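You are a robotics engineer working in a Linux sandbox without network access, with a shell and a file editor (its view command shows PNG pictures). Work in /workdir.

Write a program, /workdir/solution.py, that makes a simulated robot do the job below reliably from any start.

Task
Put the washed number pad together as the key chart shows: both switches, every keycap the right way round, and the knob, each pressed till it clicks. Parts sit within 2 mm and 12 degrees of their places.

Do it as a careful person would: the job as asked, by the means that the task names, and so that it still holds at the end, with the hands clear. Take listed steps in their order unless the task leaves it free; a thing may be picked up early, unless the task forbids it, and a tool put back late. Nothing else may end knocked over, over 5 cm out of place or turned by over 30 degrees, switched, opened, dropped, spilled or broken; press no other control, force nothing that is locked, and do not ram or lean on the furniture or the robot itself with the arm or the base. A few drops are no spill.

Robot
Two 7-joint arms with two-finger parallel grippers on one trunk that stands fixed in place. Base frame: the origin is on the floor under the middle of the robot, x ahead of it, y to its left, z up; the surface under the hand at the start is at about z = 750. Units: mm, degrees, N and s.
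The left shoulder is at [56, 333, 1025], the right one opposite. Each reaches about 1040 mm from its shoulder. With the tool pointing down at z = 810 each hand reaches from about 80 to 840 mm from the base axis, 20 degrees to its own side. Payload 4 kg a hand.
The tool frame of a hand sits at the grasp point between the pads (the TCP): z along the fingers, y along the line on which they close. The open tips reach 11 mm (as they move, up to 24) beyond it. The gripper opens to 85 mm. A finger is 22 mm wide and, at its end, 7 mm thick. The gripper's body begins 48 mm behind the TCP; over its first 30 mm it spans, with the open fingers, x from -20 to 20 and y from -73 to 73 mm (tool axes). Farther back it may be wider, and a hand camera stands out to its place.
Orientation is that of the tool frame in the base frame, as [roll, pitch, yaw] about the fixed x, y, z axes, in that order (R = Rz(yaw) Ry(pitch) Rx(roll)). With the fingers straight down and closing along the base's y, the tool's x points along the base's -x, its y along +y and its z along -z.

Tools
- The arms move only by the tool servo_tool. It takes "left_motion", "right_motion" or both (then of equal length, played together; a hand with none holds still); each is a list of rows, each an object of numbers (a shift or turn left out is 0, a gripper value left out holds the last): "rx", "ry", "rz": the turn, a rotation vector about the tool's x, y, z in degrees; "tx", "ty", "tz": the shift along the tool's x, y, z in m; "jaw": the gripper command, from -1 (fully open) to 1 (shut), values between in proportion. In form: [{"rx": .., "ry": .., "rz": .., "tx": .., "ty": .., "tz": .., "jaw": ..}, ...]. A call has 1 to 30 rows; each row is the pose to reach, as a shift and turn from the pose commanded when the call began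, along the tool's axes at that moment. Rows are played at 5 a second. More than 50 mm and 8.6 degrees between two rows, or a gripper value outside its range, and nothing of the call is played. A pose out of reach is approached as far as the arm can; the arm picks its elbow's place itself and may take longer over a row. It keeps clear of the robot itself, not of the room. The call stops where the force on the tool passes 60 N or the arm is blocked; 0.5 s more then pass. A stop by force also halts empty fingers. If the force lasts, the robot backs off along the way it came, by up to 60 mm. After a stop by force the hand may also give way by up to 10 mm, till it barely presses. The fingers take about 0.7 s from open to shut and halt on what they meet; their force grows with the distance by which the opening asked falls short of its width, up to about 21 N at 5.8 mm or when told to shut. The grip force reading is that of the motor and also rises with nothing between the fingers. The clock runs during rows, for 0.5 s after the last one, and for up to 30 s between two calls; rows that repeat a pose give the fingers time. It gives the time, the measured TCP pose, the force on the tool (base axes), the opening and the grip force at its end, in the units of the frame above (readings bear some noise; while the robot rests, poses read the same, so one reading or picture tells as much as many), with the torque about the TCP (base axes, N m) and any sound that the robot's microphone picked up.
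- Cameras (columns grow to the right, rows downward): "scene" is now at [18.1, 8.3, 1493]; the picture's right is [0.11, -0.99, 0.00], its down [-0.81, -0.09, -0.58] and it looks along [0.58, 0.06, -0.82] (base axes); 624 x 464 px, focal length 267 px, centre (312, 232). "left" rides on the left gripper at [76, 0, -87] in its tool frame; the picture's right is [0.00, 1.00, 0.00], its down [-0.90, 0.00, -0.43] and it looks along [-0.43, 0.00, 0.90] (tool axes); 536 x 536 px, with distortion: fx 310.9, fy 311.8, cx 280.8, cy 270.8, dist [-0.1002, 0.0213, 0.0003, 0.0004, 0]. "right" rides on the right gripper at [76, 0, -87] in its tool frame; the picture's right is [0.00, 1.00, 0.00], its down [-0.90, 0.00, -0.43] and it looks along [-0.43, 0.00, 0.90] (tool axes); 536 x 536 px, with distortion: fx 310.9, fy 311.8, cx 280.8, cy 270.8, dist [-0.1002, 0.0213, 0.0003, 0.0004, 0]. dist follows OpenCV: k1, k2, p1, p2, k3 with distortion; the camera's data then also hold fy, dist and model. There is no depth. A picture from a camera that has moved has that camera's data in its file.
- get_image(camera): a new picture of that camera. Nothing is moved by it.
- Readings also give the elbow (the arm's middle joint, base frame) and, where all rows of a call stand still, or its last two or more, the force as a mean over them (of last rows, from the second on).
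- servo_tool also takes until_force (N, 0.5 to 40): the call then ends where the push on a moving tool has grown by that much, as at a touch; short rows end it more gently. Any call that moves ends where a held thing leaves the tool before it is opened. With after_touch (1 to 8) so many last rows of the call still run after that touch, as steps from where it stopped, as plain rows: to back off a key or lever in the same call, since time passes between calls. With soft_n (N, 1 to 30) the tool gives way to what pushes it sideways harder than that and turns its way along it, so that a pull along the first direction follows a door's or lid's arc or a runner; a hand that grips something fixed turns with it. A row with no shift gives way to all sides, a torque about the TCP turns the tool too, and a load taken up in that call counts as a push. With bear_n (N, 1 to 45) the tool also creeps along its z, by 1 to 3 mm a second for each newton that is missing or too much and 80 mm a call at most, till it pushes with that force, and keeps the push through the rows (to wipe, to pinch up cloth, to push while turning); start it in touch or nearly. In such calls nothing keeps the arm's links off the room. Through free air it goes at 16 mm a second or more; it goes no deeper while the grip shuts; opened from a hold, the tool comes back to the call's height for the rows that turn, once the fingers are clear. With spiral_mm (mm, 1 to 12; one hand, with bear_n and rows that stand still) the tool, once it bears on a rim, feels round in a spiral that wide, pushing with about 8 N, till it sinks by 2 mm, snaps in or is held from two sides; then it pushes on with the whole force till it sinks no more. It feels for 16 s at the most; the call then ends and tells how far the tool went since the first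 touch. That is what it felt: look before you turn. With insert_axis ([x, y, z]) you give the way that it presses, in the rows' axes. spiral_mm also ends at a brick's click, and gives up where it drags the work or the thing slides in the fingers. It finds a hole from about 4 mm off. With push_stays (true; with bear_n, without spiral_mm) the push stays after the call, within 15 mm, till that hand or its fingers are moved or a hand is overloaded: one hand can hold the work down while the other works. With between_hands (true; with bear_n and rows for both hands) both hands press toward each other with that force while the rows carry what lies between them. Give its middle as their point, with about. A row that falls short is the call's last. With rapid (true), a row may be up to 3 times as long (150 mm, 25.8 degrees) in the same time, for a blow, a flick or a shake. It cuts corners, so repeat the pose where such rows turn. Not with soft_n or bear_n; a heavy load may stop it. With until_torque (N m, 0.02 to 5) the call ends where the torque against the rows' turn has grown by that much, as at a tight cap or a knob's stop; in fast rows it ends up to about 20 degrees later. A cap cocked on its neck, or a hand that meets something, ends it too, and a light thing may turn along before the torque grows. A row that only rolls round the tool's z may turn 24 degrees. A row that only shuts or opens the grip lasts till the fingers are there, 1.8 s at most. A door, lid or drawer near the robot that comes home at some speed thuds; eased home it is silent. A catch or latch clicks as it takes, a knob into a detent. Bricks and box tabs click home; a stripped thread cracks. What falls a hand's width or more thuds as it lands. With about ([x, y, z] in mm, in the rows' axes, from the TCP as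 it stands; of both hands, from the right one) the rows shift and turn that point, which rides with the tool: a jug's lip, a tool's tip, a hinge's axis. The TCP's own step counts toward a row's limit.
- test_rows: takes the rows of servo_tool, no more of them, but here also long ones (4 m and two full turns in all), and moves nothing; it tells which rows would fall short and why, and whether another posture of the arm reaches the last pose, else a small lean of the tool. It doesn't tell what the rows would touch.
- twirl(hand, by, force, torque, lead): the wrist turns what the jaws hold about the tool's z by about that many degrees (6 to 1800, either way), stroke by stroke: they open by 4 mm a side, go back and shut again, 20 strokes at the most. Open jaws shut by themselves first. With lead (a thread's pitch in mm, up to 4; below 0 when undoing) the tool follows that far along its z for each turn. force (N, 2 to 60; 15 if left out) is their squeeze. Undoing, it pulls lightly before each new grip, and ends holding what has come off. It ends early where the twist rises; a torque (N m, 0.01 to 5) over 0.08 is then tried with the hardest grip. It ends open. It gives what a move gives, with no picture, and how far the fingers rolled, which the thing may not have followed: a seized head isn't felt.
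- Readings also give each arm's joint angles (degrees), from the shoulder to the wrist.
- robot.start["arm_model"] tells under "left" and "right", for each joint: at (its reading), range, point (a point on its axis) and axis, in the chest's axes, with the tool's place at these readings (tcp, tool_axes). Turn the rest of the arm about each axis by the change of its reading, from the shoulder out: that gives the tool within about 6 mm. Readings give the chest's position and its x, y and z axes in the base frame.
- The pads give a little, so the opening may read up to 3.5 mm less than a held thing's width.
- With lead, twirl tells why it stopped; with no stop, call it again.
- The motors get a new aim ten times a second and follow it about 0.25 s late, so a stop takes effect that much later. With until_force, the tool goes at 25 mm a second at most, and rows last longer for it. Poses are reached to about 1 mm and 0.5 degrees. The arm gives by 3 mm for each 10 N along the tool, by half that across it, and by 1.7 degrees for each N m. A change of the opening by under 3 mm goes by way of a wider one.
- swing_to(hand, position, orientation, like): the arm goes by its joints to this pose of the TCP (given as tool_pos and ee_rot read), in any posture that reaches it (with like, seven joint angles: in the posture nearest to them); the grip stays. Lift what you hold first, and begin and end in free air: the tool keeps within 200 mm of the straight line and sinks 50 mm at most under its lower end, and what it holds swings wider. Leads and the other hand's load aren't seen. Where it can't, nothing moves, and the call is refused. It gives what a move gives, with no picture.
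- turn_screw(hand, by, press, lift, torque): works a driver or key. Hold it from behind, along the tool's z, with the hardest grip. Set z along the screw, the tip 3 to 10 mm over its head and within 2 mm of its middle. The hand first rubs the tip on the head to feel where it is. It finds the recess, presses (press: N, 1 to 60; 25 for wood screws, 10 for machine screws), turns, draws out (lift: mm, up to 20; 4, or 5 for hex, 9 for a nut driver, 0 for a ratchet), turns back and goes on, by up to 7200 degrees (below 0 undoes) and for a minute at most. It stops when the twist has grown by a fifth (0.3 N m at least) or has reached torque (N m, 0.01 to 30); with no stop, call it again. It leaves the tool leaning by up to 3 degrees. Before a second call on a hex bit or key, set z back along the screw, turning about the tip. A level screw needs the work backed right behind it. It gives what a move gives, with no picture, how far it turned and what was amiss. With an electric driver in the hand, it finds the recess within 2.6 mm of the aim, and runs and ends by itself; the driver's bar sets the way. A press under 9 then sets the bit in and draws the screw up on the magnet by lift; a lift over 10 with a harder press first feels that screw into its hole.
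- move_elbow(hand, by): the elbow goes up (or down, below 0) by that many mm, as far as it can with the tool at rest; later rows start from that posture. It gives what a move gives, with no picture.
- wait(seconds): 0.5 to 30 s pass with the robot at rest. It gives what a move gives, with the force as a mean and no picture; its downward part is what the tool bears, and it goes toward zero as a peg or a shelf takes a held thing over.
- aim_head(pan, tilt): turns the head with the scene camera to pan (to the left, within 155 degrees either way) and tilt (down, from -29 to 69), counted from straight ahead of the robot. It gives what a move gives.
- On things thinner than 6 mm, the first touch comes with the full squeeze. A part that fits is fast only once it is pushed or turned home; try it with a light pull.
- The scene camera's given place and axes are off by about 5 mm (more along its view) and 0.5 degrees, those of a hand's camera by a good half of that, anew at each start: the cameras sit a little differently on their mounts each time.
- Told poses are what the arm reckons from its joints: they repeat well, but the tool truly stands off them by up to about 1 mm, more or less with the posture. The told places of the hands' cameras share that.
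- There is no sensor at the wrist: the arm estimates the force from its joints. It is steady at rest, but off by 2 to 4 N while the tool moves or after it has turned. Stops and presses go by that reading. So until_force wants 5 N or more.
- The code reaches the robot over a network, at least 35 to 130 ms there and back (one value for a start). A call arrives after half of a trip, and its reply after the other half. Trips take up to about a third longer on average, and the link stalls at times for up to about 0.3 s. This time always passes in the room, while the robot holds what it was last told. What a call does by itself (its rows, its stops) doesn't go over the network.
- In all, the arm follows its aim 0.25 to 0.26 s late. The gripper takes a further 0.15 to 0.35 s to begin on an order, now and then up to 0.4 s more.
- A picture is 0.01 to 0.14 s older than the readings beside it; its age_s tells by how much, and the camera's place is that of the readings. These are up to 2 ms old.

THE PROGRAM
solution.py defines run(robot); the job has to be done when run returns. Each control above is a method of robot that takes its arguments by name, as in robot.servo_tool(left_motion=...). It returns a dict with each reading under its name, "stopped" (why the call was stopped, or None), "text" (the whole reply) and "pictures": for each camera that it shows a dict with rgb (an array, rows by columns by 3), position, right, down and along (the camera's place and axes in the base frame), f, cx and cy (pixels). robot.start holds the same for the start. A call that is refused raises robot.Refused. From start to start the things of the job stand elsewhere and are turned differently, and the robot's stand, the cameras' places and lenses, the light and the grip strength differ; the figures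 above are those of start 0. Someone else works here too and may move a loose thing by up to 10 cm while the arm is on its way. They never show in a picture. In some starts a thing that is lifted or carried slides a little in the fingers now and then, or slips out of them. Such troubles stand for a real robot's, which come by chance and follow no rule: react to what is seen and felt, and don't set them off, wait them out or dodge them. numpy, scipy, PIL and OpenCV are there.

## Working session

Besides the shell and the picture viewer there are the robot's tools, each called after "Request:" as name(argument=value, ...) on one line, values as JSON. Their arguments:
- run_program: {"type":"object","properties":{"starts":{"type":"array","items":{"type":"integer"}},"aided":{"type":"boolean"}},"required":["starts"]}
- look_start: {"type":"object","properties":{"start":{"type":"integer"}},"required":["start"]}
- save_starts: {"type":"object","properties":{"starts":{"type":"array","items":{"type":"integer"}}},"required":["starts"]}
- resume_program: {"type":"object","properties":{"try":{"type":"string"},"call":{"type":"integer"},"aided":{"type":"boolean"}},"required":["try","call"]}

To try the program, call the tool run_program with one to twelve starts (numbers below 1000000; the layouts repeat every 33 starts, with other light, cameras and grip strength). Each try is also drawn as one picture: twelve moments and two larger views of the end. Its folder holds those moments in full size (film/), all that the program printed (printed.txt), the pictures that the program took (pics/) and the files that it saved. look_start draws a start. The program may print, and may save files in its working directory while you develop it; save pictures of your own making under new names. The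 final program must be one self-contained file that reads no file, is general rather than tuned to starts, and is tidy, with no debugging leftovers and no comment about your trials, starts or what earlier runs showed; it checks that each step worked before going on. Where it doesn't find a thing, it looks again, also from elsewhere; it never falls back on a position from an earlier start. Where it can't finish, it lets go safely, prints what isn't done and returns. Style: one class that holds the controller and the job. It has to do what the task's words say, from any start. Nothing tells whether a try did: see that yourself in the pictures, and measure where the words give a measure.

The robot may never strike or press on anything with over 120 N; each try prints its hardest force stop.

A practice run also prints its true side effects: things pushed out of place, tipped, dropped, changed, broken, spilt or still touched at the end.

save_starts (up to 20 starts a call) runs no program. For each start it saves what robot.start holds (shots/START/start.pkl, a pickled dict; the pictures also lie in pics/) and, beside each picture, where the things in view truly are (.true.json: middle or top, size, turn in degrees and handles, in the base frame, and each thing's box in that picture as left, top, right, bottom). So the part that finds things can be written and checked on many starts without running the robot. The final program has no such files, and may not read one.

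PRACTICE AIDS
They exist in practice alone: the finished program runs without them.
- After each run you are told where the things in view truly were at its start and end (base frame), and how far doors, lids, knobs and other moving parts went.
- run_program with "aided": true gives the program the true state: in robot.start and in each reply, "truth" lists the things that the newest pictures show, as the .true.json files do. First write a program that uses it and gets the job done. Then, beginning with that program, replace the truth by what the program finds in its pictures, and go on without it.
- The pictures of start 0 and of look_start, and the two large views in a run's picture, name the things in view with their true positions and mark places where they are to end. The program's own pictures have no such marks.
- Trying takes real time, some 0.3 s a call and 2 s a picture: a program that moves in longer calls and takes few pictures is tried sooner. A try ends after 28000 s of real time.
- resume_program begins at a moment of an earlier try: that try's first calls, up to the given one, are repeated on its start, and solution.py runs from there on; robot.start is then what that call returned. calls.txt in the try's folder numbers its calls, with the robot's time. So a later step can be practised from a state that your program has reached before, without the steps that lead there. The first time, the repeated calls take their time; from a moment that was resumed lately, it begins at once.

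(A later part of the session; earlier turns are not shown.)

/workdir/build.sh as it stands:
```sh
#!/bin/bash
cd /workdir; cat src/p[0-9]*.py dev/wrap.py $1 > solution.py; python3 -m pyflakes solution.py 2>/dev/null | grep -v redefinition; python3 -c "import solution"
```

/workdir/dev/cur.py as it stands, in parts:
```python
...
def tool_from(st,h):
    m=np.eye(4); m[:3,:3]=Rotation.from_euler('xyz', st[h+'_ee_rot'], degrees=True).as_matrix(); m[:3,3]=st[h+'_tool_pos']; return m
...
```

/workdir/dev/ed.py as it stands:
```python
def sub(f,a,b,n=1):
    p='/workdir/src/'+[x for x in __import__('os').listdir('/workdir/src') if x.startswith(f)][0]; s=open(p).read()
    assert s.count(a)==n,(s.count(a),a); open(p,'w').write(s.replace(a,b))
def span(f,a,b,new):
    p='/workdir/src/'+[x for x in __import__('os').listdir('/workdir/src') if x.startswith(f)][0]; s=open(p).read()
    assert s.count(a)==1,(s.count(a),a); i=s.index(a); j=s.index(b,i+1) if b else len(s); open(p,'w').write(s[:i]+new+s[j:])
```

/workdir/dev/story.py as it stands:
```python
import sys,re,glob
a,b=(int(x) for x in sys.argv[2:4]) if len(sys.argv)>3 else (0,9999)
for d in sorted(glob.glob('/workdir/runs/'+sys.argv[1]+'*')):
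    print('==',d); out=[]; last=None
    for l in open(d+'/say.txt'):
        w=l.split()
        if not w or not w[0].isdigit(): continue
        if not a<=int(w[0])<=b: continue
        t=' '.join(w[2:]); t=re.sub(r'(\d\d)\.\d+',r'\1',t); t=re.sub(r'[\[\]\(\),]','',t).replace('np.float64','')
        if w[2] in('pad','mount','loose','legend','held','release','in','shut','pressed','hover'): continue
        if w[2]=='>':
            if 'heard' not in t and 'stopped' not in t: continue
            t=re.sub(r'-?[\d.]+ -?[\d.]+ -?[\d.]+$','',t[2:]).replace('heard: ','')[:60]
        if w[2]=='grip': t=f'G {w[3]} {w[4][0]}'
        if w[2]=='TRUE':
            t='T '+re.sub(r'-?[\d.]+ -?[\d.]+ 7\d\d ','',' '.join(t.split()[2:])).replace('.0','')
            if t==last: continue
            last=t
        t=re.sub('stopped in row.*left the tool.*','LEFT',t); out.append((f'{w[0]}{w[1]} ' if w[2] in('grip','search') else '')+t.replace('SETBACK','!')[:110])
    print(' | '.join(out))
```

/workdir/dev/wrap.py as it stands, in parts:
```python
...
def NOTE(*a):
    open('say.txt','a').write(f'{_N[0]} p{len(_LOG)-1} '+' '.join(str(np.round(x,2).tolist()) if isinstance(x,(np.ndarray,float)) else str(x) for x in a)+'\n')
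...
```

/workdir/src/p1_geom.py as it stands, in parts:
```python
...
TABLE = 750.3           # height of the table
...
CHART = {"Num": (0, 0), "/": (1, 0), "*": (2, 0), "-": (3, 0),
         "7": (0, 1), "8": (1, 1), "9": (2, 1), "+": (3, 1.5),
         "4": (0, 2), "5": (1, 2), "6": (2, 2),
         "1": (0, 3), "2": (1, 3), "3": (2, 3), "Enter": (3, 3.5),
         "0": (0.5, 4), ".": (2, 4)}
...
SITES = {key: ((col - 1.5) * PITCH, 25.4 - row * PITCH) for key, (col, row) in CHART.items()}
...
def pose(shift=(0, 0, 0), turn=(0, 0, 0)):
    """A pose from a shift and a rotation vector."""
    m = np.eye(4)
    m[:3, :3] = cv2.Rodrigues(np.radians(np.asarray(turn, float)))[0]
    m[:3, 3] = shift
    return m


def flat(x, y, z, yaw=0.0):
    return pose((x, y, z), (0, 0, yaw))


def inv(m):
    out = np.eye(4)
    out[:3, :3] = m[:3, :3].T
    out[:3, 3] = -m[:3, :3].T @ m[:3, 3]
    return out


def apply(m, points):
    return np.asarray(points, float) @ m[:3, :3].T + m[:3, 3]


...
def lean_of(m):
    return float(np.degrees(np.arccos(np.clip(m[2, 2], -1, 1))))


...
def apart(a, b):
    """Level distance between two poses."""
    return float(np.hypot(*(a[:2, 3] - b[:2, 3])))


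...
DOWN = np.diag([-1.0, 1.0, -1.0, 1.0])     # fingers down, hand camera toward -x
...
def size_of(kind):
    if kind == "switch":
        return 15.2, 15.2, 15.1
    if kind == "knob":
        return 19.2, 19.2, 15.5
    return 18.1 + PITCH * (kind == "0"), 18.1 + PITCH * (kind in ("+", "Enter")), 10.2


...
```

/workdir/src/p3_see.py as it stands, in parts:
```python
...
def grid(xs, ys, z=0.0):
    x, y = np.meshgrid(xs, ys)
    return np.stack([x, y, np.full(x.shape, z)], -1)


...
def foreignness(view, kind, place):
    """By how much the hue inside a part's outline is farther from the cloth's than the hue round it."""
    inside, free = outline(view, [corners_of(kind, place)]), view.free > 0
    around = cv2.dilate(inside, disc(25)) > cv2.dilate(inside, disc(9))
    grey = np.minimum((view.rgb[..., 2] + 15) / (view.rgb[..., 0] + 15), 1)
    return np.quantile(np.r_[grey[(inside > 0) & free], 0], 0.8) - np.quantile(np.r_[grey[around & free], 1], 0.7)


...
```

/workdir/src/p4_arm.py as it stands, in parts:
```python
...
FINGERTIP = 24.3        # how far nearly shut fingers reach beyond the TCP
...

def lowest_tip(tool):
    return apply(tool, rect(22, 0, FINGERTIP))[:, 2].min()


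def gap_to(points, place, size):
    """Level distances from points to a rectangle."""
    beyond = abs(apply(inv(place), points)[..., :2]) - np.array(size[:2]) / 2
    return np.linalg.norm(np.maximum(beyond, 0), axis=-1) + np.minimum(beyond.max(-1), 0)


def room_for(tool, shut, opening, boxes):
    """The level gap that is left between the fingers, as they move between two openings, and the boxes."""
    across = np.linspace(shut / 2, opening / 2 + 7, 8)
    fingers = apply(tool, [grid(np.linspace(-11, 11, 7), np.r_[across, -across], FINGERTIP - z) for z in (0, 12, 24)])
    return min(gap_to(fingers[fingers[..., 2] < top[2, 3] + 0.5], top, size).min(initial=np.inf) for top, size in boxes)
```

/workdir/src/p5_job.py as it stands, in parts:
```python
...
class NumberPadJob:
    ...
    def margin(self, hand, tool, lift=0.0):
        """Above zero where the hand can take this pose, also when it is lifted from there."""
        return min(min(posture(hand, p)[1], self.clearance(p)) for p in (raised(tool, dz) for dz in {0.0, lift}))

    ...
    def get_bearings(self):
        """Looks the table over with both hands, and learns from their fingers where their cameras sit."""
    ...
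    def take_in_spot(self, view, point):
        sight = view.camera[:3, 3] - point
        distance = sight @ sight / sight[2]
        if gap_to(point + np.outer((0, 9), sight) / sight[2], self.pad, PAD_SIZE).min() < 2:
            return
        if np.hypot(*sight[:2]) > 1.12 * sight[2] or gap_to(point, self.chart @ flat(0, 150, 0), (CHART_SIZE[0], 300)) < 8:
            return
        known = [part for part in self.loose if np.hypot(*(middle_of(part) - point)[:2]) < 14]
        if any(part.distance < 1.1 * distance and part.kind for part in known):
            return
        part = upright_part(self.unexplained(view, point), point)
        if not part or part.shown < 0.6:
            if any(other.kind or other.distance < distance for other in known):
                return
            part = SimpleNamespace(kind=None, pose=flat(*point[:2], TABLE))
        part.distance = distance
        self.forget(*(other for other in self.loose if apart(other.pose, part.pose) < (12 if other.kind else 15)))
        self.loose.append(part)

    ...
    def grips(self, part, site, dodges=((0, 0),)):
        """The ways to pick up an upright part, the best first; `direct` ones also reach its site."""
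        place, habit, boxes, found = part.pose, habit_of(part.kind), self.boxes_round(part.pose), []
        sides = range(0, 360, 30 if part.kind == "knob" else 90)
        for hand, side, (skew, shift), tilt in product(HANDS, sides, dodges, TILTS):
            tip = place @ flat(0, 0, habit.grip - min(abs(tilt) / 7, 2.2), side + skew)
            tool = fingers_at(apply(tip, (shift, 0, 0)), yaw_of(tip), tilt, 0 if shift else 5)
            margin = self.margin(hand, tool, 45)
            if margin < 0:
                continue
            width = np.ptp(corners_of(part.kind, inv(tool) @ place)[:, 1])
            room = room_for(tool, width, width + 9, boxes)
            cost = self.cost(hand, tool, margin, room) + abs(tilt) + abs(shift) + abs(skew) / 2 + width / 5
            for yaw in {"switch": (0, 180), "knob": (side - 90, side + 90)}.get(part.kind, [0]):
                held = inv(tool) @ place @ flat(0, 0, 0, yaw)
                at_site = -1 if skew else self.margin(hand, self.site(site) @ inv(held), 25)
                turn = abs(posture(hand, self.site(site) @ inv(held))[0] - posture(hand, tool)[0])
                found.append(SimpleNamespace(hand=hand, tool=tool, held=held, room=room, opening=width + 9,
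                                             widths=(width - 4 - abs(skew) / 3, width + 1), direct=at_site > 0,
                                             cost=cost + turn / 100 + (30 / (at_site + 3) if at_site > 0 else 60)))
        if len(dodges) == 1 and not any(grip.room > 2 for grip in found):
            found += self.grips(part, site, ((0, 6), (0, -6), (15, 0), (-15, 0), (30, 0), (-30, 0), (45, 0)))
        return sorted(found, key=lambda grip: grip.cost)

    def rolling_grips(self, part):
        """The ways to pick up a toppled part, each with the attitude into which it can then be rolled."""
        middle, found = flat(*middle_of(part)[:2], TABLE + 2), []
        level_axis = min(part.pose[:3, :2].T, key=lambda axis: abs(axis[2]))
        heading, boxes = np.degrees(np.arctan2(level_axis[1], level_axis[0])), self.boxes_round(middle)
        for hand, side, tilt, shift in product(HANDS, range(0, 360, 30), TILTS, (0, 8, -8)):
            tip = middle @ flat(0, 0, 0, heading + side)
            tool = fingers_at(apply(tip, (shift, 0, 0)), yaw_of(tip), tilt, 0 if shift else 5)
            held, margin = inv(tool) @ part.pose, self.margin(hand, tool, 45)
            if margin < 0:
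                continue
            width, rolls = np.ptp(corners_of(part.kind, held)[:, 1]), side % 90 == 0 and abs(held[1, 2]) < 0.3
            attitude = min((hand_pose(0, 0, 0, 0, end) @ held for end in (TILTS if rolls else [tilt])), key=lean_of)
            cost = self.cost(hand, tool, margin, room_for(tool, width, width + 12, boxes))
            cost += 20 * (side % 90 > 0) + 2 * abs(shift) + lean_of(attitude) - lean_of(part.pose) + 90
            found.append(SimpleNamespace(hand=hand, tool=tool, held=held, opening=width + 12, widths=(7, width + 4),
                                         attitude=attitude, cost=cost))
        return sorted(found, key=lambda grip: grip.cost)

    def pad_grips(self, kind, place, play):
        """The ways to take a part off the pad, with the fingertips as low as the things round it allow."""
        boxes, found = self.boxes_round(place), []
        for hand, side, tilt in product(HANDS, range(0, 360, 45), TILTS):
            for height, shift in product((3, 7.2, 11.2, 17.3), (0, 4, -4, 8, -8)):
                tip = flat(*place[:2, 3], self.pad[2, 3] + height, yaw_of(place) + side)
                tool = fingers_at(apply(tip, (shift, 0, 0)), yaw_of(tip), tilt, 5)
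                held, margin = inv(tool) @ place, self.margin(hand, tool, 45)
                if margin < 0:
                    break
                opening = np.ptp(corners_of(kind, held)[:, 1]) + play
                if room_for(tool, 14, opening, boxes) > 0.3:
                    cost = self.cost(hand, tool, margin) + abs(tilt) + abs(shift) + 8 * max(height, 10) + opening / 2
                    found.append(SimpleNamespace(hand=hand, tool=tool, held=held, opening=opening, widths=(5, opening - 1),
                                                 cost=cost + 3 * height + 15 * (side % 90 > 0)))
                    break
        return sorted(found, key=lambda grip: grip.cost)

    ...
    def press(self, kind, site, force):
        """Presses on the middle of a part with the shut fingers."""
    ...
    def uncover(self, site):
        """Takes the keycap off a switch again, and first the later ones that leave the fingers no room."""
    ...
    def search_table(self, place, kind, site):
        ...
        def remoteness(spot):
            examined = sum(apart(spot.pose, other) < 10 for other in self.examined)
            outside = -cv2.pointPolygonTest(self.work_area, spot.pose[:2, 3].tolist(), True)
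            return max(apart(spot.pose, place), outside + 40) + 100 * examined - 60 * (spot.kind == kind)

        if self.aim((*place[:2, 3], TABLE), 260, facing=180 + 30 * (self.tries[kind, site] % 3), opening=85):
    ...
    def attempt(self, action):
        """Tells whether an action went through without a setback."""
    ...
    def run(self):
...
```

```bash
cd /workdir && for s in 24 5 9; do echo $s; grep RES runs/027_start$s/say.txt | cut -d' ' -f4- | sort -n | tr '\n' '|' | sed 's/ ok//g; s/ True//g'; echo; done; grep -h -B4 FAIL runs/027*/say.txt | cut -c1-150 | tail -20; awk '$1+0>=340 && $1+0<=368' runs/026_start24/say.txt | cut -c1-170
```

```text
24
15 5 0 12.8 [0]|15 5 0 13.2 [1]|15 5 1.2 14.8 [1]|15 5 1.2 15.1 [1]|15 8 0 13.2 [4]|15 8 0 14.4 [0]|15 8 1.2 14.8 [0]|15 8 1.2 15.1 False [1]|22 5 0 13.2 [0]|22 5 0 13.2 [3]|22 5 1.2 15.1 [1]|22 5 1.2 15.1 [1]|22 8 0 12.8 [1]|22 8 0 13.9 [0]|22 8 1.2 15.1 [0]|22 8 1.2 15.1 [0]|30 5 0 13.2 False [2]|30 5 0 14.4 False [3]|30 5 1.2 15.1 [0]|30 5 1.2 15.1 [0]|30 8 0 13.2 False [0]|30 8 0 13.2 False [1]|30 8 1.2 15.1 False [1]|30 8 1.2 15.1 [0]|37 5 0 13.2 [0]|37 5 0 13.7 [1]|37 5 1.2 15.1 [0]|37 5 1.2 15.1 [1]|37 8 0 13.2 [3]|37 8 0 13.7 [0]|37 8 1.2 14.8 [1]|37 8 1.2 15.1 [0]|
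5
15 5 0 13.2 [0]|15 5 0 13.7 [1]|15 5 1.2 15.1 [0]|15 5 1.2 15.1 [0]|15 8 0 13.2 [0]|15 8 0 13.2 [0]|15 8 1.2 14.8 [1]|15 8 1.2 15.1 [1]|22 5 0 15.1 [0]|22 5 0 15.1 [0]|22 5 1.2 15.1 [0]|22 5 1.2 15.1 [2]|22 8 0 13.2 [3]|22 8 0 14.4 [0]|22 8 1.2 15.1 [0]|22 8 1.2 15.1 [1]|30 5 0 13.2 [1]|30 5 0 14.8 [1]|30 5 1.2 15.1 [0]|30 5 1.2 15.1 [1]|30 8 0 13.2 [2]|30 8 0 13.7 [1]|30 8 1.2 15.1 [0]|30 8 1.2 15.1 [1]|37 5 0 13.7 [0]|37 5 0 14.4 [3]|37 5 1.2 15.1 [0]|37 5 1.2 15.1 [1]|37 8 0 14.4 [2]|37 8 0 15.1 [1]|37 8 1.2 15.1 [0]|37 8 1.2 15.1 [0]|
9
15 5 0 13.2 [0]|15 5 0 15.1 [1]|15 5 1.2 15.1 [0]|15 5 1.2 15.1 [1]|15 8 0 12.7 [3]|15 8 0 14.0 [0]|15 8 1.2 15.1 [0]|15 8 1.2 15.1 [0]|22 5 0 13.2 [1]|22 5 0 14.0 [5]|22 5 1.2 15.1 [0]|22 5 1.2 15.1 [1]|22 8 0 12.7 [1]|22 8 0 15.1 [0]|22 8 1.2 15.1 [0]|22 8 1.2 15.1 [1]|30 5 0 12.4 [3]|30 5 0 14.9 [0]|30 5 1.2 15.1 [0]|30 5 1.2 15.1 [2]|30 8 0 13.5 [0]|30 8 0 15.1 [0]|30 8 1.2 15.1 [0]|30 8 1.2 15.7 False [1]|37 5 0 15.1 [0]|37 5 0 15.1 []|37 5 1.2 15.1 [1]|37 5 1.2 15.1 [1]|37 8 0 15.1 [0]|37 8 0 15.1 [0]|37 8 1.2 15.1 [0]|37 8 1.2 15.1 [2]|
341 p116 grip switch right [760.55, -131.52, 781.84, -13.41, -27.95, -50.04] False 390.97 0.16
346 p116 shut [-0.5, 0.63, -1.97, -0.18, -0.1, -0.13] 0.0 28.0
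346 p116 SETBACK not gripped
347 p116    > stopped in row 2 (right hand): the held thing left the tool; the commanded pose is now the measured one [0.1, 0.6, 0.8]
347 p116 hover [145.0, 33.0, -6.0, 9.0, -29.0, 32.0] 29.76 426.97
350 p117 grip switch right [765.36, -135.48, 781.84, -15.37, -27.3, -57.37] False 246.3 0.32
356 p117 shut [-0.74, 0.85, -2.76, -0.24, 0.1, 0.11] 0.0 28.2
356 p117 SETBACK not gripped
357 p117    > stopped in row 2 (right hand): the held thing left the tool; the commanded pose is now the measured one [0.1, 0.4, 1.0]
357 p117 hover [149.0, 36.0, -4.0, 53.0, 19.0, -131.0] 30.5 197.5
361 p118 grip switch right [764.81, -136.49, 780.42, -49.02, 23.39, 121.32] False 171.54 0.25
366 p118 shut [-0.68, 0.12, 0.21, 0.05, 0.1, 0.05] 0.0 30.2
366 p118 SETBACK not gripped
367 p118 hover [155.0, 39.0, -4.0, 56.0, 16.0, -138.0] 30.5 207.54
```

```bash
cd /workdir/dev && python3 - <<'E'
from ed import *
sub('p5','''            part = SimpleNamespace(kind=None, pose=flat(*point[:2], TABLE))
''','''            part = SimpleNamespace(kind=None, pose=flat(*point[:2], TABLE))
            part.faint = foreignness(view, "switch", part.pose) < 0.12
''')
sub('p5','''            return max(apart(spot.pose, place), outside + 40) + 100 * examined - 60 * (spot.kind == kind)
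''','''            promise = 60 * (spot.kind == kind) - 80 * (not spot.kind and spot.faint)
            return max(apart(spot.pose, place), outside + 40) + 100 * examined - promise
''')
sub('p5','''            margin = self.margin(hand, tool, 45)
            if margin < 0:
                continue
''','''            margin = self.margin(hand, tool, 45)
            if margin < 0 or overshoots(shift, tilt):
                continue
''')
sub('p5','''            held, margin = inv(tool) @ part.pose, self.margin(hand, tool, 45)
            if margin < 0:
''','''            held, margin = inv(tool) @ part.pose, self.margin(hand, tool, 45)
            if margin < 0 or overshoots(shift, tilt):
''')
sub('p5','''                if room_for(tool, 14, opening, boxes) > 0.3:''','''                if room_for(tool, 14, opening, boxes) > 0.3 and not overshoots(shift, tilt):''')
sub('p4','''def lowest_tip(tool):''','''def overshoots(shift, tilt):
    """Whether leaning fingers, moved aside by `shift`, would pass over a part with their raised corners."""
    return shift * tilt < -70


def lowest_tip(tool):''')
E
cat > x7.py <<'E'
def EXPERIMENT(job):
    job.get_bearings()
    for _ in range(14):
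        if len(job.done)>=7: break
        if not job.attempt(job.advance): job.attempt(job.let_go)
    site=['Num','Enter'][int(job.pad[0,3])%2]
    NOTE('== uncover',site)
    if not job.attempt(lambda:job.uncover(site)): job.attempt(job.let_go)
    job.attempt(lambda:job.press('switch',site,22))
    job.run()
print=lambda *a: None if a[0]=='Setback:' else (NOTE(*a),__builtins__['print'](*a) if isinstance(__builtins__,dict) else __builtins__.print(*a))
E
cd .. && ./build.sh dev/x7.py
```

```text
(no output)
```

Request:
run_program(starts=[26,27,28,29], aided=true)

```text
start 26: the program ran to its end; ended at 869 s after 740 calls; force stops 0; side effects: none; picture: runs/028_start26/film.png
truly, at the start (base frame, mm): number pad middle [739.0, -140.0, 763.0], turned -90.0 degrees; loose key switch middle [636.0, -203.0, 758.0], turned -77.0 degrees; loose key switch middle [581.0, -250.0, 758.0], turned -94.0 degrees; lock keycap middle [783.0, -39.0, 755.0], turned -151.0 degrees; divide keycap middle [594.0, 34.0, 755.0], turned -54.0 degrees; times keycap middle [597.0, -176.0, 755.0], turned -121.0 degrees; minus keycap middle [743.0, -55.0, 755.0], turned -55.0 degrees; seven keycap middle [567.0, -60.0, 755.0], turned -115.0 degrees; eight keycap middle [646.0, 61.0, 755.0], turned 26.0 degrees; nine keycap middle [634.0, -241.0, 755.0], turned 167.0 degrees; plus keycap middle [557.0, -336.0, 755.0], turned -13.0 degrees; four keycap middle [574.0, -16.0, 755.0], turned -117.0 degrees; five keycap middle [711.0, -258.0, 755.0], turned -72.0 degrees; six keycap middle [617.0, -66.0, 755.0], turned -82.0 degrees; one keycap middle [617.0, -283.0, 755.0], turned 159.0 degrees; two keycap middle [704.0, -3.0, 755.0], turned 131.0 degrees
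truly, at the end (base frame, mm): number pad middle [737.0, -139.0, 763.0], turned -89.0 degrees; times keycap middle [763.0, -148.0, 778.0], turned -83.0 degrees; nine keycap middle [744.0, -149.0, 778.0], turned -90.0 degrees; plus keycap middle [735.0, -168.0, 778.0], turned -89.0 degrees; five keycap middle [724.0, -130.0, 778.0], turned -89.0 degrees; one keycap middle [705.0, -112.0, 778.0], turned -89.0 degrees; three keycap middle [706.0, -150.0, 778.0], turned -93.0 degrees; enter keycap middle [697.0, -169.0, 778.0], turned -89.0 degrees; zero keycap middle [686.0, -122.0, 778.0], turned -89.0 degrees; point keycap middle [687.0, -150.0, 778.0], turned -88.0 degrees; key chart middle [743.0, -436.0, 865.0], turned -89.0 degrees
All parts have clicked home.

start 27: the program ran to its end; ended at 645 s after 543 calls; force stops 0; side effects: none; picture: runs/028_start27/film.png
truly, at the start (base frame, mm): number pad middle [570.0, -50.0, 763.0], turned -90.0 degrees; loose key switch middle [441.0, -93.0, 758.0], turned -98.0 degrees; loose key switch middle [411.0, -185.0, 758.0], turned -91.0 degrees; lock keycap middle [727.0, -6.0, 755.0], turned 122.0 degrees; divide keycap middle [594.0, 262.0, 755.0], turned 24.0 degrees; times keycap middle [453.0, -139.0, 755.0], turned -113.0 degrees; minus keycap middle [622.0, 65.0, 755.0], turned 44.0 degrees; seven keycap middle [453.0, 27.0, 755.0], turned -115.0 degrees; eight keycap middle [488.0, 165.0, 755.0], turned 20.0 degrees; nine keycap middle [519.0, -131.0, 755.0], turned 178.0 degrees; plus keycap middle [417.0, -247.0, 755.0], turned -138.0 degrees; four keycap middle [491.0, 104.0, 755.0], turned -15.0 degrees; five keycap middle [687.0, -48.0, 755.0], turned 126.0 degrees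; six keycap middle [626.0, 118.0, 755.0], turned -22.0 degrees; one keycap middle [453.0, -181.0, 755.0], turned 92.0 degrees; two keycap middle [553.0, 71.0, 755.0], turned -71.0 degrees
truly, at the end (base frame, mm): number pad middle [570.0, -50.0, 763.0], turned -90.0 degrees; loose key switch middle [595.0, -22.0, 769.0], turned -90.0 degrees; lock keycap middle [595.0, -22.0, 778.0], turned -91.0 degrees; divide keycap middle [595.0, -41.0, 778.0], turned -91.0 degrees; times keycap middle [595.0, -60.0, 778.0], turned -91.0 degrees; minus keycap middle [595.0, -79.0, 778.0], turned -86.0 degrees; seven keycap middle [576.0, -22.0, 778.0], turned -90.0 degrees; eight keycap middle [576.0, -41.0, 778.0], turned -91.0 degrees; nine keycap middle [576.0, -60.0, 778.0], turned -91.0 degrees; plus keycap middle [567.0, -79.0, 778.0], turned -90.0 degrees; four keycap middle [557.0, -22.0, 778.0], turned -90.0 degrees; five keycap middle [557.0, -41.0, 778.0], turned -90.0 degrees; six keycap middle [557.0, -60.0, 778.0], turned -95.0 degrees; one keycap middle [538.0, -22.0, 778.0], turned -89.0 degrees; two keycap middle [538.0, -41.0, 778.0], turned -90.0 degrees; three keycap middle [538.0, -60.0, 778.0], turned -90.0 degrees
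All parts have clicked home.

start 28: the program ran to its end; ended at 820 s after 690 calls; force stops 0; side effects: none; picture: runs/028_start28/film.png
truly, at the start (base frame, mm): number pad middle [715.0, 52.0, 763.0], turned -90.0 degrees; loose key switch middle [592.0, -2.0, 758.0], turned -103.0 degrees; loose key switch middle [638.0, -75.0, 758.0], turned -119.0 degrees; lock keycap middle [611.0, 80.0, 755.0], turned -176.0 degrees; divide keycap middle [715.0, 154.0, 755.0], turned -73.0 degrees; times keycap middle [522.0, -31.0, 755.0], turned -63.0 degrees; minus keycap middle [671.0, 152.0, 755.0], turned -175.0 degrees; seven keycap middle [539.0, 112.0, 755.0], turned 157.0 degrees; eight keycap middle [629.0, 279.0, 755.0], turned -10.0 degrees; nine keycap middle [680.0, -56.0, 755.0], turned 168.0 degrees; plus keycap middle [572.0, -129.0, 755.0], turned -73.0 degrees; four keycap middle [514.0, 164.0, 755.0], turned -102.0 degrees; five keycap middle [738.0, -71.0, 755.0], turned 41.0 degrees; six keycap middle [642.0, 215.0, 755.0], turned -121.0 degrees; one keycap middle [537.0, -85.0, 755.0], turned 176.0 degrees; two keycap middle [597.0, 141.0, 755.0], turned 146.0 degrees
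truly, at the end (base frame, mm): number pad middle [715.0, 52.0, 763.0], turned -90.0 degrees; lock keycap middle [741.0, 81.0, 778.0], turned -89.0 degrees; divide keycap middle [740.0, 62.0, 778.0], turned -82.0 degrees; times keycap middle [740.0, 43.0, 778.0], turned -82.0 degrees; minus keycap middle [740.0, 24.0, 778.0], turned -85.0 degrees; seven keycap middle [721.0, 81.0, 778.0], turned -90.0 degrees; eight keycap middle [721.0, 62.0, 778.0], turned -85.0 degrees; nine keycap middle [721.0, 43.0, 778.0], turned -86.0 degrees; plus keycap middle [711.0, 24.0, 778.0], turned -89.0 degrees; four keycap middle [702.0, 81.0, 778.0], turned -91.0 degrees; five keycap middle [702.0, 62.0, 778.0], turned -91.0 degrees; six keycap middle [702.0, 43.0, 778.0], turned -91.0 degrees; one keycap middle [683.0, 81.0, 778.0], turned -91.0 degrees; two keycap middle [683.0, 62.0, 778.0], turned -91.0 degrees; three keycap middle [683.0, 43.0, 778.0], turned -91.0 degrees; enter keycap middle [673.0, 24.0, 778.0], turned -91.0 degrees
All parts have clicked home.

start 29: the program ran to its end; ended at 605 s after 531 calls; force stops 0; side effects: none; picture: runs/028_start29/film.png
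truly, at the start (base frame, mm): number pad middle [691.0, -99.0, 763.0], turned -99.0 degrees; loose key switch middle [652.0, -228.0, 758.0], turned -57.0 degrees; loose key switch middle [539.0, -144.0, 758.0], turned -67.0 degrees; divide keycap middle [622.0, 100.0, 755.0], turned -82.0 degrees; times keycap middle [529.0, -233.0, 755.0], turned 178.0 degrees; minus keycap middle [792.0, -99.0, 755.0], turned -97.0 degrees; seven keycap middle [524.0, -34.0, 755.0], turned -77.0 degrees; eight keycap middle [535.0, 23.0, 755.0], turned -116.0 degrees; nine keycap middle [607.0, -205.0, 755.0], turned 173.0 degrees; plus keycap middle [535.0, -284.0, 755.0], turned 139.0 degrees; four keycap middle [597.0, 28.0, 755.0], turned 115.0 degrees; five keycap middle [764.0, -186.0, 755.0], turned -105.0 degrees; six keycap middle [695.0, -3.0, 755.0], turned -84.0 degrees; one keycap middle [606.0, -243.0, 755.0], turned 156.0 degrees; two keycap middle [566.0, -15.0, 755.0], turned -85.0 degrees; three keycap middle [764.0, 131.0, 755.0], turned 163.0 degrees
truly, at the end (base frame, mm): number pad middle [690.0, -98.0, 763.0], turned -98.0 degrees; loose key switch middle [719.0, -73.0, 769.0], turned -99.0 degrees; loose key switch middle [645.0, -120.0, 769.0], turned -98.0 degrees; lock keycap middle [719.0, -73.0, 778.0], turned -105.0 degrees; divide keycap middle [716.0, -92.0, 778.0], turned -99.0 degrees; times keycap middle [714.0, -111.0, 778.0], turned -99.0 degrees; seven keycap middle [700.0, -71.0, 778.0], turned -98.0 degrees; eight keycap middle [697.0, -89.0, 778.0], turned -98.0 degrees; nine keycap middle [695.0, -108.0, 778.0], turned -98.0 degrees; plus keycap middle [683.0, -126.0, 778.0], turned -98.0 degrees; four keycap middle [681.0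, -68.0, 778.0], turned -97.0 degrees; five keycap middle [679.0, -87.0, 778.0], turned -98.0 degrees; six keycap middle [676.0, -106.0, 778.0], turned -98.0 degrees; one keycap middle [662.0, -65.0, 778.0], turned -99.0 degrees; two keycap middle [660.0, -84.0, 778.0], turned -98.0 degrees; three keycap middle [657.0, -103.0, 778.0], turned -103.0 degrees
All parts have clicked home.
```

```bash
cd /workdir; python3 dev/story.py 028 | sed 's/ | snap//g' | cut -c1-2300; grep -E "^[0-9]+ p[0-9]+ (grip|shut|held|legend|release|pressed) " runs/028_start28/say.txt | awk '/grip \/|grip \*|grip 8 |grip 5 /{n=12} n>0{print; n--} /pressed/{n=0}' | cut -c1-140
```

```text
== /workdir/runs/028_start26
25p9 G switch r | ! not gripped | 33p10 G switch r  | 54p12 G switch r  | 75p14 G Enter r  | 97p18 G Num r  | 119p22 G 7 r  | 141p26 G . r  | 165p30 G 3 l  | == uncover Num | pop  | set down Num 670 -40 750 0.0 2 | 209p35 G Num r  | 231p39 G + r | set down + 670 -40 750 0.0 4 | 248p42 G + r  | 270p46 G / r  | 293p50 G 0 r  | 315p54 G 6 r  | 338p58 G 1 r  | 360p62 G 4 r  | 382p66 G 5 r  | 404p70 G 9 r  | 426p74 G * r  | 448p78 G - r  | 470p82 G 8 r  | 492p86 G 2 r  | pop pop   | pop   | pop    | 714p90 G knob r  | All parts have clicked home. | wall 1164
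== /workdir/runs/028_start27
24p9 G switch r  | 45p11 G switch r  | 67p13 G Enter r  | 89p17 G Num r  | 111p21 G 7 r  | 133p25 G . r  | 156p29 G 3 l  | == uncover Num | pop  | set down Num 500 50 750 0.0 4 | 198p34 G Num l  | 220p38 G / l  | 242p42 G + l  | 264p46 G 2 l  | 286p50 G 6 l pop pop   | pop    | 337p54 G 0 l  | 360p58 G 4 l  | 382p62 G 8 l  | 404p66 G * l  | 427p70 G 1 l  | 450p74 G - l  | 472p78 G 9 l  | 495p82 G 5 r  | 517p86 G knob r  | All parts have clicked home. | wall 878
== /workdir/runs/028_start28
24p9 G switch l  | 45p11 G switch l  | 66p13 G Enter l  | 88p17 G Num l  | 110p21 G . l  | 132p25 G 3 l  | 155p29 G 7 l  | == uncover Enter | pop  | set down Enter 590 40 750 0.0 4 | 197p34 G Enter l  | 219p38 G + l  | 241p42 G / l pop   | 273p46 G 1 l  | 295p50 G 4 l  | 317p54 G 2 l  | 340p58 G 0 l  | 362p62 G 6 l  | 384p66 G 8 l pop   | 427p70 G * l  | 449p74 G - l  | pop pop    | 486p78 G 9 l  | 510p82 G 5 r | set down 5 640 -60 750 0.0 3 | LEFT | ! lost on the way | 524p84 G 5 l  | pop pop    | pop   | 665p88 G knob l  | All parts have clicked home. | wall 1081
== /workdir/runs/028_start29
24p9 G switch r  | 45p11 G switch r  | 66p13 G Enter r  | 88p17 G Num r  | 110p21 G . r  | 132p25 G 7 r  | 154p29 G 3 r  | == uncover Num | pop  | set down Num 660 40 750 0.0 2 | pop   | 207p34 G Num r  | 234p38 G + r  | 256p42 G / r  | 278p46 G 0 r  | 300p50 G 9 r  | 322p54 G 2 r  | 344p58 G 8 r  | 366p62 G 4 r  | 388p66 G * r  | 410p70 G 1 r  | 433p74 G 5 r  | 455p78 G 6 r  | 477p82 G - r pop   | 509p86 G knob r | the right tool went since the first touch: -2.6 2.3 -8.2 sna | All parts have clicked home. | wall 795
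241 p42 grip / left [715.3, 155.06, 778.75, 11.42, 1.64, -163.28] True 14.08 0.17
246 p42 shut [0.69, -0.79, -0.26, -0.03, -0.2, 0.25] 16.8 20.0
249 p43 held / [-0.34, 1.26] 0.16 16.8
249 p43 legend / 0.9 / [-0.5, 1.0, 0.0]
253 p44 held / [0.01, 0.04] 0.15 16.8
253 p44 legend / 0.95 / [0.0, 0.0, 0.0]
253 p44 release [-0.52, -0.55, 13.52, -0.2, -0.0, 0.32] 16.8
255 p45 legend / 0.97 / [0.0, -0.5, 10.0]
259 p45 pressed / 15 [0.02, -0.6, -0.93] [-0.9, -0.5, 14.7] 10 2
384 p66 grip 8 left [629.29, 279.87, 778.75, 6.96, 5.87, -99.57] True 14.07 0.21
389 p66 shut [-0.82, -0.37, 0.44, 0.31, -0.3, -0.05] 16.8 19.9
392 p67 held 8 [-0.42, -0.13] 0.18 16.8
392 p67 legend 8 0.9 8 [-0.5, -0.0, 0.0]
396 p68 held 8 [-0.01, -0.03] 0.19 16.8
396 p68 legend 8 0.94 8 [0.0, 0.0, 0.0]
396 p68 release [0.05, 0.49, 15.44, 0.3, -0.5, -0.32] 16.8
398 p69 legend 8 0.94 8 [0.0, -0.5, 10.0]
402 p69 pressed 8 15 [-0.04, 0.3, -0.83] [-0.4, -0.5, 15.9] 17 3
427 p70 grip * left [522.01, -31.38, 778.75, 1.84, -7.86, 26.35] True 15.13 0.14
432 p70 shut [0.05, 0.66, 0.25, 0.19, 0.3, -0.11] 16.8 19.4
435 p71 held * [-0.3, 0.75] 0.27 16.8
435 p71 legend * 0.83 * [-0.5, 1.0, 0.0]
439 p72 held * [0.04, 0.0] 0.32 16.8
439 p72 legend * 0.88 * [0.0, 0.0, 0.0]
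439 p72 release [0.21, 0.64, 13.67, -0.4, 0.4, -0.08] 16.8
441 p73 legend * 0.88 * [0.0, 0.5, 10.0]
445 p73 pressed * 15 [-0.3, -0.77, -0.98] [0.7, 0.1, 14.2] 19 3
510 p82 grip 5 right [737.41, -70.92, 778.48, -6.33, -14.1, -48.07] False 82.17 0.12
515 p82 shut [0.31, 0.14, 0.51, 0.21, -0.1, -0.34] 17.2 19.3
524 p84 grip 5 left [620.99, -65.3, 778.6, 0.0, 0.0, 77.79] True 6.45 0.12
529 p84 shut [0.53, 0.08, 0.4, -0.1, -0.2, 0.19] 16.4 19.9
532 p85 held 5 [-0.19, -0.19] 0.15 16.4
532 p85 legend 5 0.92 5 [-0.5, 0.0, 0.0]
536 p86 held 5 [0.2, -0.01] 0.25 16.4
536 p86 legend 5 0.93 5 [0.0, 0.0, 0.0]
536 p86 release [0.3, -0.3, 13.48, 0.1, -0.0, -0.22] 16.4
538 p87 legend 5 0.94 5 [-0.5, -0.0, 0.0]
542 p87 pressed 5 15 [-0.47, -1.02, -0.82] [-0.2, 0.1, 14.9] 24 5
```

```bash
cd /workdir && awk '$1+0>=500 && $1+0<=716' runs/028_start26/say.txt | grep -E "heard|pressed|release" | sed 's/ p[0-9]* / /; s/pressed//; s/[][,]//g' | awk '{ if ($0 ~ /heard/) printf "<%s %s %s> ", $1,$4,$5; else printf "%s:%s(%s) ", $2,$3,$6}'; echo; echo; awk '$1+0>=536 && $1+0<=666' runs/028_start28/say.txt | grep -E "heard|pressed|release" | sed 's/ p[0-9]* / /; s/pressed//; s/[][,]//g' | awk '{ if ($0 ~ /heard/) printf "<%s %s %s> ", $1,$4,$5; else printf "%s:%s(%s) ", $2,$3,$6}'; echo; awk '$1+0>=506 && $1+0<=517' runs/028_start26/moves.txt | cut -c1-120; grep -c pressed runs/02[4-8]*/say.txt | tr '\n' ' ' | sed 's/runs\///g; s/\/say.txt//g'; echo;  grep -c "heard.*pop" runs/02[4-8]*/say.txt | tr '\n' ' '| sed 's/runs\///g; s/\/say.txt//g'; echo; grep -c "pressed" runs/01[89]*/say.txt | tr '\n' ' '| sed 's/runs\///g; s/\/say.txt//g'; diff <(sed -n '/def press/,/def seat/p' src_bak1/p5_job.py) <(sed -n '/def press/,/def seat/p' src/p5_job.py)
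```

```text
release:-0.22(-0.09) <510 snap -1.2> 2:15(-1.64) <511 pop pop> <515 snap -2.1> 2:15(-2.14) <520 pop -0.7> 5:15(-1.54) 5:15(-1.54) <530 snap -1.9> 6:15(-2.44) 8:15(-1.8) 2:15(-1.64) 4:15(-1.44) 9:15(-1.74) <551 pop -0.1> 9:15(-1.34) <560 snap -1.5> *:15(-2.35) 8:15(-1.7) +:15(-1.44) 6:15(-1.64) /:15(-1.7) -:15(-1.6) 5:15(-1.64) 7:15(-1.8) 3:15(-1.64) Num:15(-1.7) 4:15(-1.54) 2:15(-1.64) Enter:15(-1.44) 1:15(-1.34) 9:20(-1.64) .:15(-1.75) 0:15(-1.65) *:20(-1.9) 8:20(-1.8) +:20(-1.54) 6:20(-1.84) /:20(-1.8) -:20(-1.7) 5:20(-1.44) 7:20(-1.7) 3:20(-1.64) Num:20(-1.8) 4:20(-1.54) 2:20(-1.64) Enter:20(-1.44) <710 snap -1.1> 1:20(-2.64) 

release:0.3(0.1) <542 snap -0.2> 5:15(-0.82) <543 pop pop> <546 snap -2.0> 8:15(-1.77) 5:15(-1.02) 6:15(-1.02) 9:15(-1.07) 4:15(-0.92) 2:15(-0.92) 7:15(-0.82) 3:15(-1.12) 1:15(-0.82) /:15(-1.23) +:15(-1.17) *:15(-1.23) Num:15(-0.87) Enter:15(-0.92) 0:15(-1.02) .:15(-1.12) -:15(-1.17) 8:20(-1.07) <636 snap 0.7> 5:20(-1.72) <637 pop -0.1> 5:15(-0.92) 8:15(-1.07) 6:15(-1.02) 4:15(-1.02) <661 snap -0.6> 2:15(-1.82) 
507 578.9 right [706.6, -132.3, 818.8] [180.0, -15.0, 91.2] F[0.1, 0.7, -3.3] w22.8 [7.2, 60.8, -8.2, 50.8, -8.2, 66.2, 
508 580.1 right [704.8, -131.1, 816.6] [-179.9, 0.0, 91.4] F[0.8, -0.3, -1.8] w0.0 [17.0, 62.8, -0.1, 43.9, 0.1, 73.3, 7
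509 580.9 right [706.4, -131.0, 810.6] [-179.9, 0.0, 91.4] F[-0.2, 0.7, -0.5] w0.0 [16.9, 63.5, -0.1, 43.6, 0.1, 73.0, 7
510 583.0 right [705.9, -131.3, 806.0] [179.4, -0.1, 91.4] F[-1.2, -0.8, 15.8] w0.0 [16.9, 63.0, -0.2, 45.6, 0.3, 70.8, 
511 584.0 right [707.0, -130.9, 813.8] [-179.9, 0.0, 91.4] F[-0.8, 0.2, -3.4] w0.0 [16.9, 63.4, -0.3, 43.2, 0.3, 73.5, 7
512 584.8 right [706.9, -131.0, 816.7] [-179.9, 0.0, 91.4] F[-0.2, 0.2, -2.9] w0.0 [16.9, 63.3, -0.3, 43.0, 0.3, 73.9, 7
513 585.7 right [706.1, -130.9, 815.8] [-179.9, 0.0, 91.4] F[-0.4, 0.1, -2.7] w0.0 [16.9, 63.2, -0.3, 43.4, 0.3, 73.5, 7
514 586.5 right [705.6, -131.8, 811.6] [-179.9, 0.0, 90.9] F[0.3, 0.8, -2.2] w0.0 [16.9, 63.3, -0.3, 43.9, 0.3, 73.0, 73
515 588.6 right [704.6, -131.5, 805.5] [179.1, 0.0, 91.0] F[-2.1, 0.1, 14.9] w0.0 [17.0, 62.6, -0.3, 46.8, 0.5, 69.8, 73
516 589.6 right [705.5, -132.1, 812.0] [179.9, 0.2, 91.0] F[0.1, 0.6, -3.2] w0.0 [17.0, 63.1, -0.3, 44.3, 0.6, 72.6, 73.
517 590.4 right [706.0, -131.6, 816.5] [179.8, 0.2, 91.0] F[-0.3, 1.5, -2.6] w0.0 [17.0, 62.9, -0.4, 43.9, 0.6, 73.1, 73
024_start0:6 024_start11:6 024_start13:5 024_start14:5 024_start2:5 024_start8:6 025_start16:0 025_start17:12 025_start18:1 025_start19:17 025_start20:1 025_start21:1 026_start16:20 026_start18:19 026_start20:20 026_start21:24 026_start22:20 026_start23:3 026_start24:0 026_start25:23 027_start24:0 027_start5:0 027_start9:0 028_start26:62 028_start27:29 028_start28:55 028_start29:26 
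024_start0:1 024_start11:1 024_start13:0 024_start14:0 024_start2:0 024_start8:0 025_start16:0 025_start17:0 025_start18:0 025_start19:1 025_start20:0 025_start21:0 026_start16:0 026_start18:0 026_start20:0 026_start21:1 026_start22:0 026_start23:0 026_start24:0 026_start25:1 027_start24:0 027_start5:0 027_start9:0 028_start26:4 028_start27:3 028_start28:6 028_start29:3 
018_start14:0 019_start1:23 019_start10:62 019_start12:62 019_start15:18 019_start3:18 019_start4:18 019_start5:17 019_start6:23 019_start7:18 019_start9:26 3c3
<         top, options = self.site(site, habit_of(kind).seat + size_of(kind)[2]), []
---
>         top, options = self.site(site, top_of(kind)), []
6c6
<             if min(self.margin(hand, raised(tool, dz)) for dz in (0, 20)) > 0:
---
>             if self.margin(hand, tool, 20) > 0:
18c18,19
<         self.travel(raised(tool, clear - lowest_tip(tool)), 20, opening=0)
---
>         if not self.travel(raised(tool, clear - lowest_tip(tool)), 20, opening=0):
>             raise Setback("the hand does not get there")
28,99c29
<     def secure(self):
<         """Where seated parts were heard to come loose, presses round that place till as many have clicked again."""
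<         def remoteness(step):
<             distance = gap_to(self.popped_at[:3, 3], self.site(step[1]), size_of(step[0]))
<             return (distance if distance > 0 else 16) + 40 * pressed.count(step)
< 
<         topmost, pressed = {site: (kind, site) for kind, site in self.done}.values(), []
<         for _ in range(45):
<             if self.snaps - self.pops >= len(self.done):
<                 return
<             step, pops = min(topmost, key=remoteness), self.pops
<             self.press(*step, habit_of(step[0]).force + 7 * min(pressed.count(step), 2))
<             pressed = pressed + [step] if pops == self.pops else []
<         raise Failure("a part has come loose and does not click again")
< 
<     def mount_part(self, part, site):
<         """One go at a step: it ends with the part seated, or put down where it is easier to take."""
<         part, grip = self.approach(part, site)
<         NOTE('grip', part.kind, grip.hand, six(grip.tool @ DOWN), grip.direct, grip.cost, part.misfit)
<         held, snaps = self.pick(part, grip), self.snaps
<         if not (grip.direct and self.deliver(part.kind, held, site)):
<             self.set_down(part.kind, held, site)
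<             return
<         if part.kind in CHART and not self.sits(self.view(), part.kind):
<             raise Setback("it fell beside its switch")
<         for extra in (0, 6, 12):
<             if self.snaps == snaps:
<                 self.press(part.kind, site, habit_of(part.kind).force + extra)
<         if self.snaps == snaps:
<             raise Setback("no click")
<         self.done.append((part.kind, site))
< 
<     def let_go(self):
<         """Opens the fingers and lifts them clear."""
<         if 5 < self.opening() < 60:
<             self.jaw(self.opening() + 6)
<         self.rise()
< 
<     def do_stage(self, steps):
<         tries = dict.fromkeys(steps, 0)
<         while (todo := [step for step in steps if step not in self.done]) or self.snaps - self.pops < len(self.done):
<             options = [(min([grip.cost for grip in self.grips(part, site)] + [500]) + 20 * part.misfit, part, (kind, site))
<                        for kind, site in todo for part in self.loose if part.kind == kind]
<             _, part, step = min(options, key=lambda o: o[0], default=(0, None, (todo or steps)[0]))
<             tries[step] += 1 if part else 4
<             if tries[step] > 10:
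<                 raise Failure(f"no success with the {step[0]}")
<             try:
<                 self.secure()
<                 if part:
<                     self.mount_part(part, step[1])
<                 elif todo:
<                     self.search(step[0], tries[step] // 8)
<             except (Setback, self.robot.Refused) as setback:
<                 NOTE('SETBACK', setback)
<                 self.let_go()
< 
<     def run(self):
<         try:
<             self.get_bearings()
<             for steps in STAGES:
<                 self.do_stage(steps)
<         except (Setback, Failure) as reason:
<             print("Stopped:", reason)
<         self.let_go()
<         self.park()
<         missing = [step for steps in STAGES for step in steps if step not in self.done]
<         print("Not done:", missing)
< 
< 
< def run(robot):
<     NumberPadJob(robot).run()
---
>     def seat(self, kind, site):
```

```bash
cd /workdir/dev && cat > t56.py <<'E'
from cur import *
import re,ast
rows=[]
for d in sorted(glob.glob('/workdir/runs/019*')+glob.glob('/workdir/runs/02[3-8]*')):
    try: M={int(l.split()[0]):l for l in open(d+'/moves.txt')}
    except: continue
    L=[l for l in open(d+'/say.txt') if l[0].isdigit()]
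    heard={int(l.split()[0]):l for l in L if 'heard' in l}
    pad=None; done=set()
    for l in L:
        w=l.split(); n=int(w[0])
        if w[2]=='pad':
            v=ast.literal_eval(l[l.index('['):l.index(']')+1])
            if float(w[-2])<0.42: pad=pose(v[:3],v[3:])
        if w[2]=='pressed' and w[3] in CHART:
            k=w[3]; a=[ast.literal_eval(x) for x in re.findall(r'\[[^\]]*\]',M[n])]
            t=inv(pad)@tool_from({'h_tool_pos':a[0],'h_ee_rot':a[1]},'h')@flat(0,0,FINGERTIP)
            tilt=lean_of(t@DOWN)
            P=apply(t,grid(np.linspace(-11,11,45),np.linspace(-7,7,5))).reshape(-1,3); P[:,2]-=P[:,2].min()
            ov=[( -gap_to(P[P[:,2]<1.0],flat(*SITES[o],0),np.array(size_of(o))-2.8).min(),o) for o in done-{k}]
            o=max(ov,default=(-99,''))
            pops=heard.get(n,'').count('pop'),heard.get(n+1,'').count('pop')
            rows.append((d[14:],n,k,k not in done,int(w[4]),round(tilt),round(o[0],1),o[1],pops,(t[:2,3]-SITES[k]).round(1),(inv(pad)[:3,:3]@a[2]).round(1),'snap' in heard.get(n,'')))
            done.add(k)
for r in rows:
    if any(r[8]): print(*r)
for first in (True,False):
  for nm,f in (('tilt',lambda r:r[5]>5),('<-3',lambda r:r[5]<=5 and r[6]<-3),('-3..-0.5',lambda r:r[5]<=5 and -3<=r[6]<-.5),('-.5..0',lambda r:r[5]<=5 and -.5<=r[6]<0),('0...5',lambda r:r[5]<=5 and 0<=r[6]<.5),('>.5',lambda r:r[5]<=5 and .5<=r[6])):
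    s=[r for r in rows if f(r) and r[3]==first]; print(first,nm,len(s),sum(any(r[8]) for r in s))
E
python3 t56.py
```

```text
019_start1 256 Enter False 21 1 -9.9 + (0, 1) [-0.2  0. ] [ 0.4 -1.2 21.1] True
019_start1 341 8 True 15 13 -3.9 9 (0, 2) [ 0.5 10.7] [ 1.  -3.2 15.3] True
019_start10 412 Num True 15 1 -0.0 7 (1, 0) [ 0.2 -0.3] [-3.4  1.3 14.8] True
019_start10 537 1 False 22 1 -0.3 0 (1, 0) [ 0.3 -0.1] [-6.1 -0.6 23.4] False
019_start12 419 Num True 15 1 -4.5 7 (1, 0) [-0.2  0.2] [-2.8  1.3 15.2] True
019_start12 535 2 False 22 1 -0.0 1 (0, 1) [-0.4  0.2] [-2.2  1.7 21.7] False
019_start6 377 Enter True 15 0 -3.5 3 (0, 1) [-0.8  0.9] [ 5.6  0.6 16.3] True
019_start6 387 . False 15 1 -0.0 3 (0, 1) [-0.5  0.3] [ 4.2  0.  15.7] True
019_start9 252 1 True 15 1 0.4 0 (0, 1) [-0.3 -0.8] [ 0.9 -0.4 16. ] True
019_start9 373 Num True 15 13 -9.8 7 (0, 2) [0.7 9.1] [ 1.6 -1.3 14.6] True
019_start9 407 2 True 15 13 -3.4 5 (1, 0) [9.2 0.9] [-2.2 -2.6 15.3] True
024_start0 260 6 True 15 1 -5.1 5 (0, 2) [0.8 0.2] [ 1.7 -2.7 15.6] True
024_start11 272 3 True 15 1 -0.3 2 (1, 0) [-0.1  0.6] [ 1.8 -2.2 15. ] True
026_start21 797 1 True 15 1 0.0 4 (0, 2) [-0.4  0.4] [ 3.  -5.8 17.3] True
028_start26 510 2 True 15 1 -0.3 1 (0, 2) [-0.1  0.6] [ 0.8 -1.2 15.8] True
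028_start26 520 5 False 15 1 -0.1 6 (1, 0) [0.3 0.1] [ 0.3 -0.7 15.7] False
028_start26 550 9 False 15 1 -0.2 + (0, 1) [ 0.2 -0.1] [ 0.8 -2.9 16.1] False
028_start27 304 6 True 15 1 0.0 3 (2, 0) [-0.4 -0.4] [-2.8  0.4 16.2] True
028_start27 316 + False 15 1 -5.0 6 (0, 1) [0.6 0.3] [-0.8  0.9 15.1] True
028_start28 259 / True 15 13 -5.0 Num (1, 0) [0.6 9.6] [ 0.5 -0.9 14.7] True
028_start28 402 8 True 15 13 -4.3 7 (1, 0) [-0.1  9.6] [ 0.5 -0.4 15.9] True
028_start28 467 - True 15 13 -4.9 * (0, 2) [0.5 9. ] [ 0.2 -0.7 14.6] True
028_start28 542 5 True 15 1 0.7 6 (0, 2) [ 1.1 -0.2] [-0.1 -0.2 14.9] True
028_start28 636 5 False 20 1 -0.1 8 (0, 1) [0.1 0.3] [ 0.4  0.7 20.1] True
028_start29 495 - True 15 1 -0.2 + (1, 0) [ 0.3 -0.2] [-0.  -1.1 16.2] True
True tilt 43 6
True <-3 168 3
True -3..-0.5 49 0
True -.5..0 78 3
True 0...5 43 4
True >.5 2 1
False tilt 45 0
False <-3 24 2
False -3..-0.5 28 0
False -.5..0 54 4
False 0...5 45 2
False >.5 10 0
```

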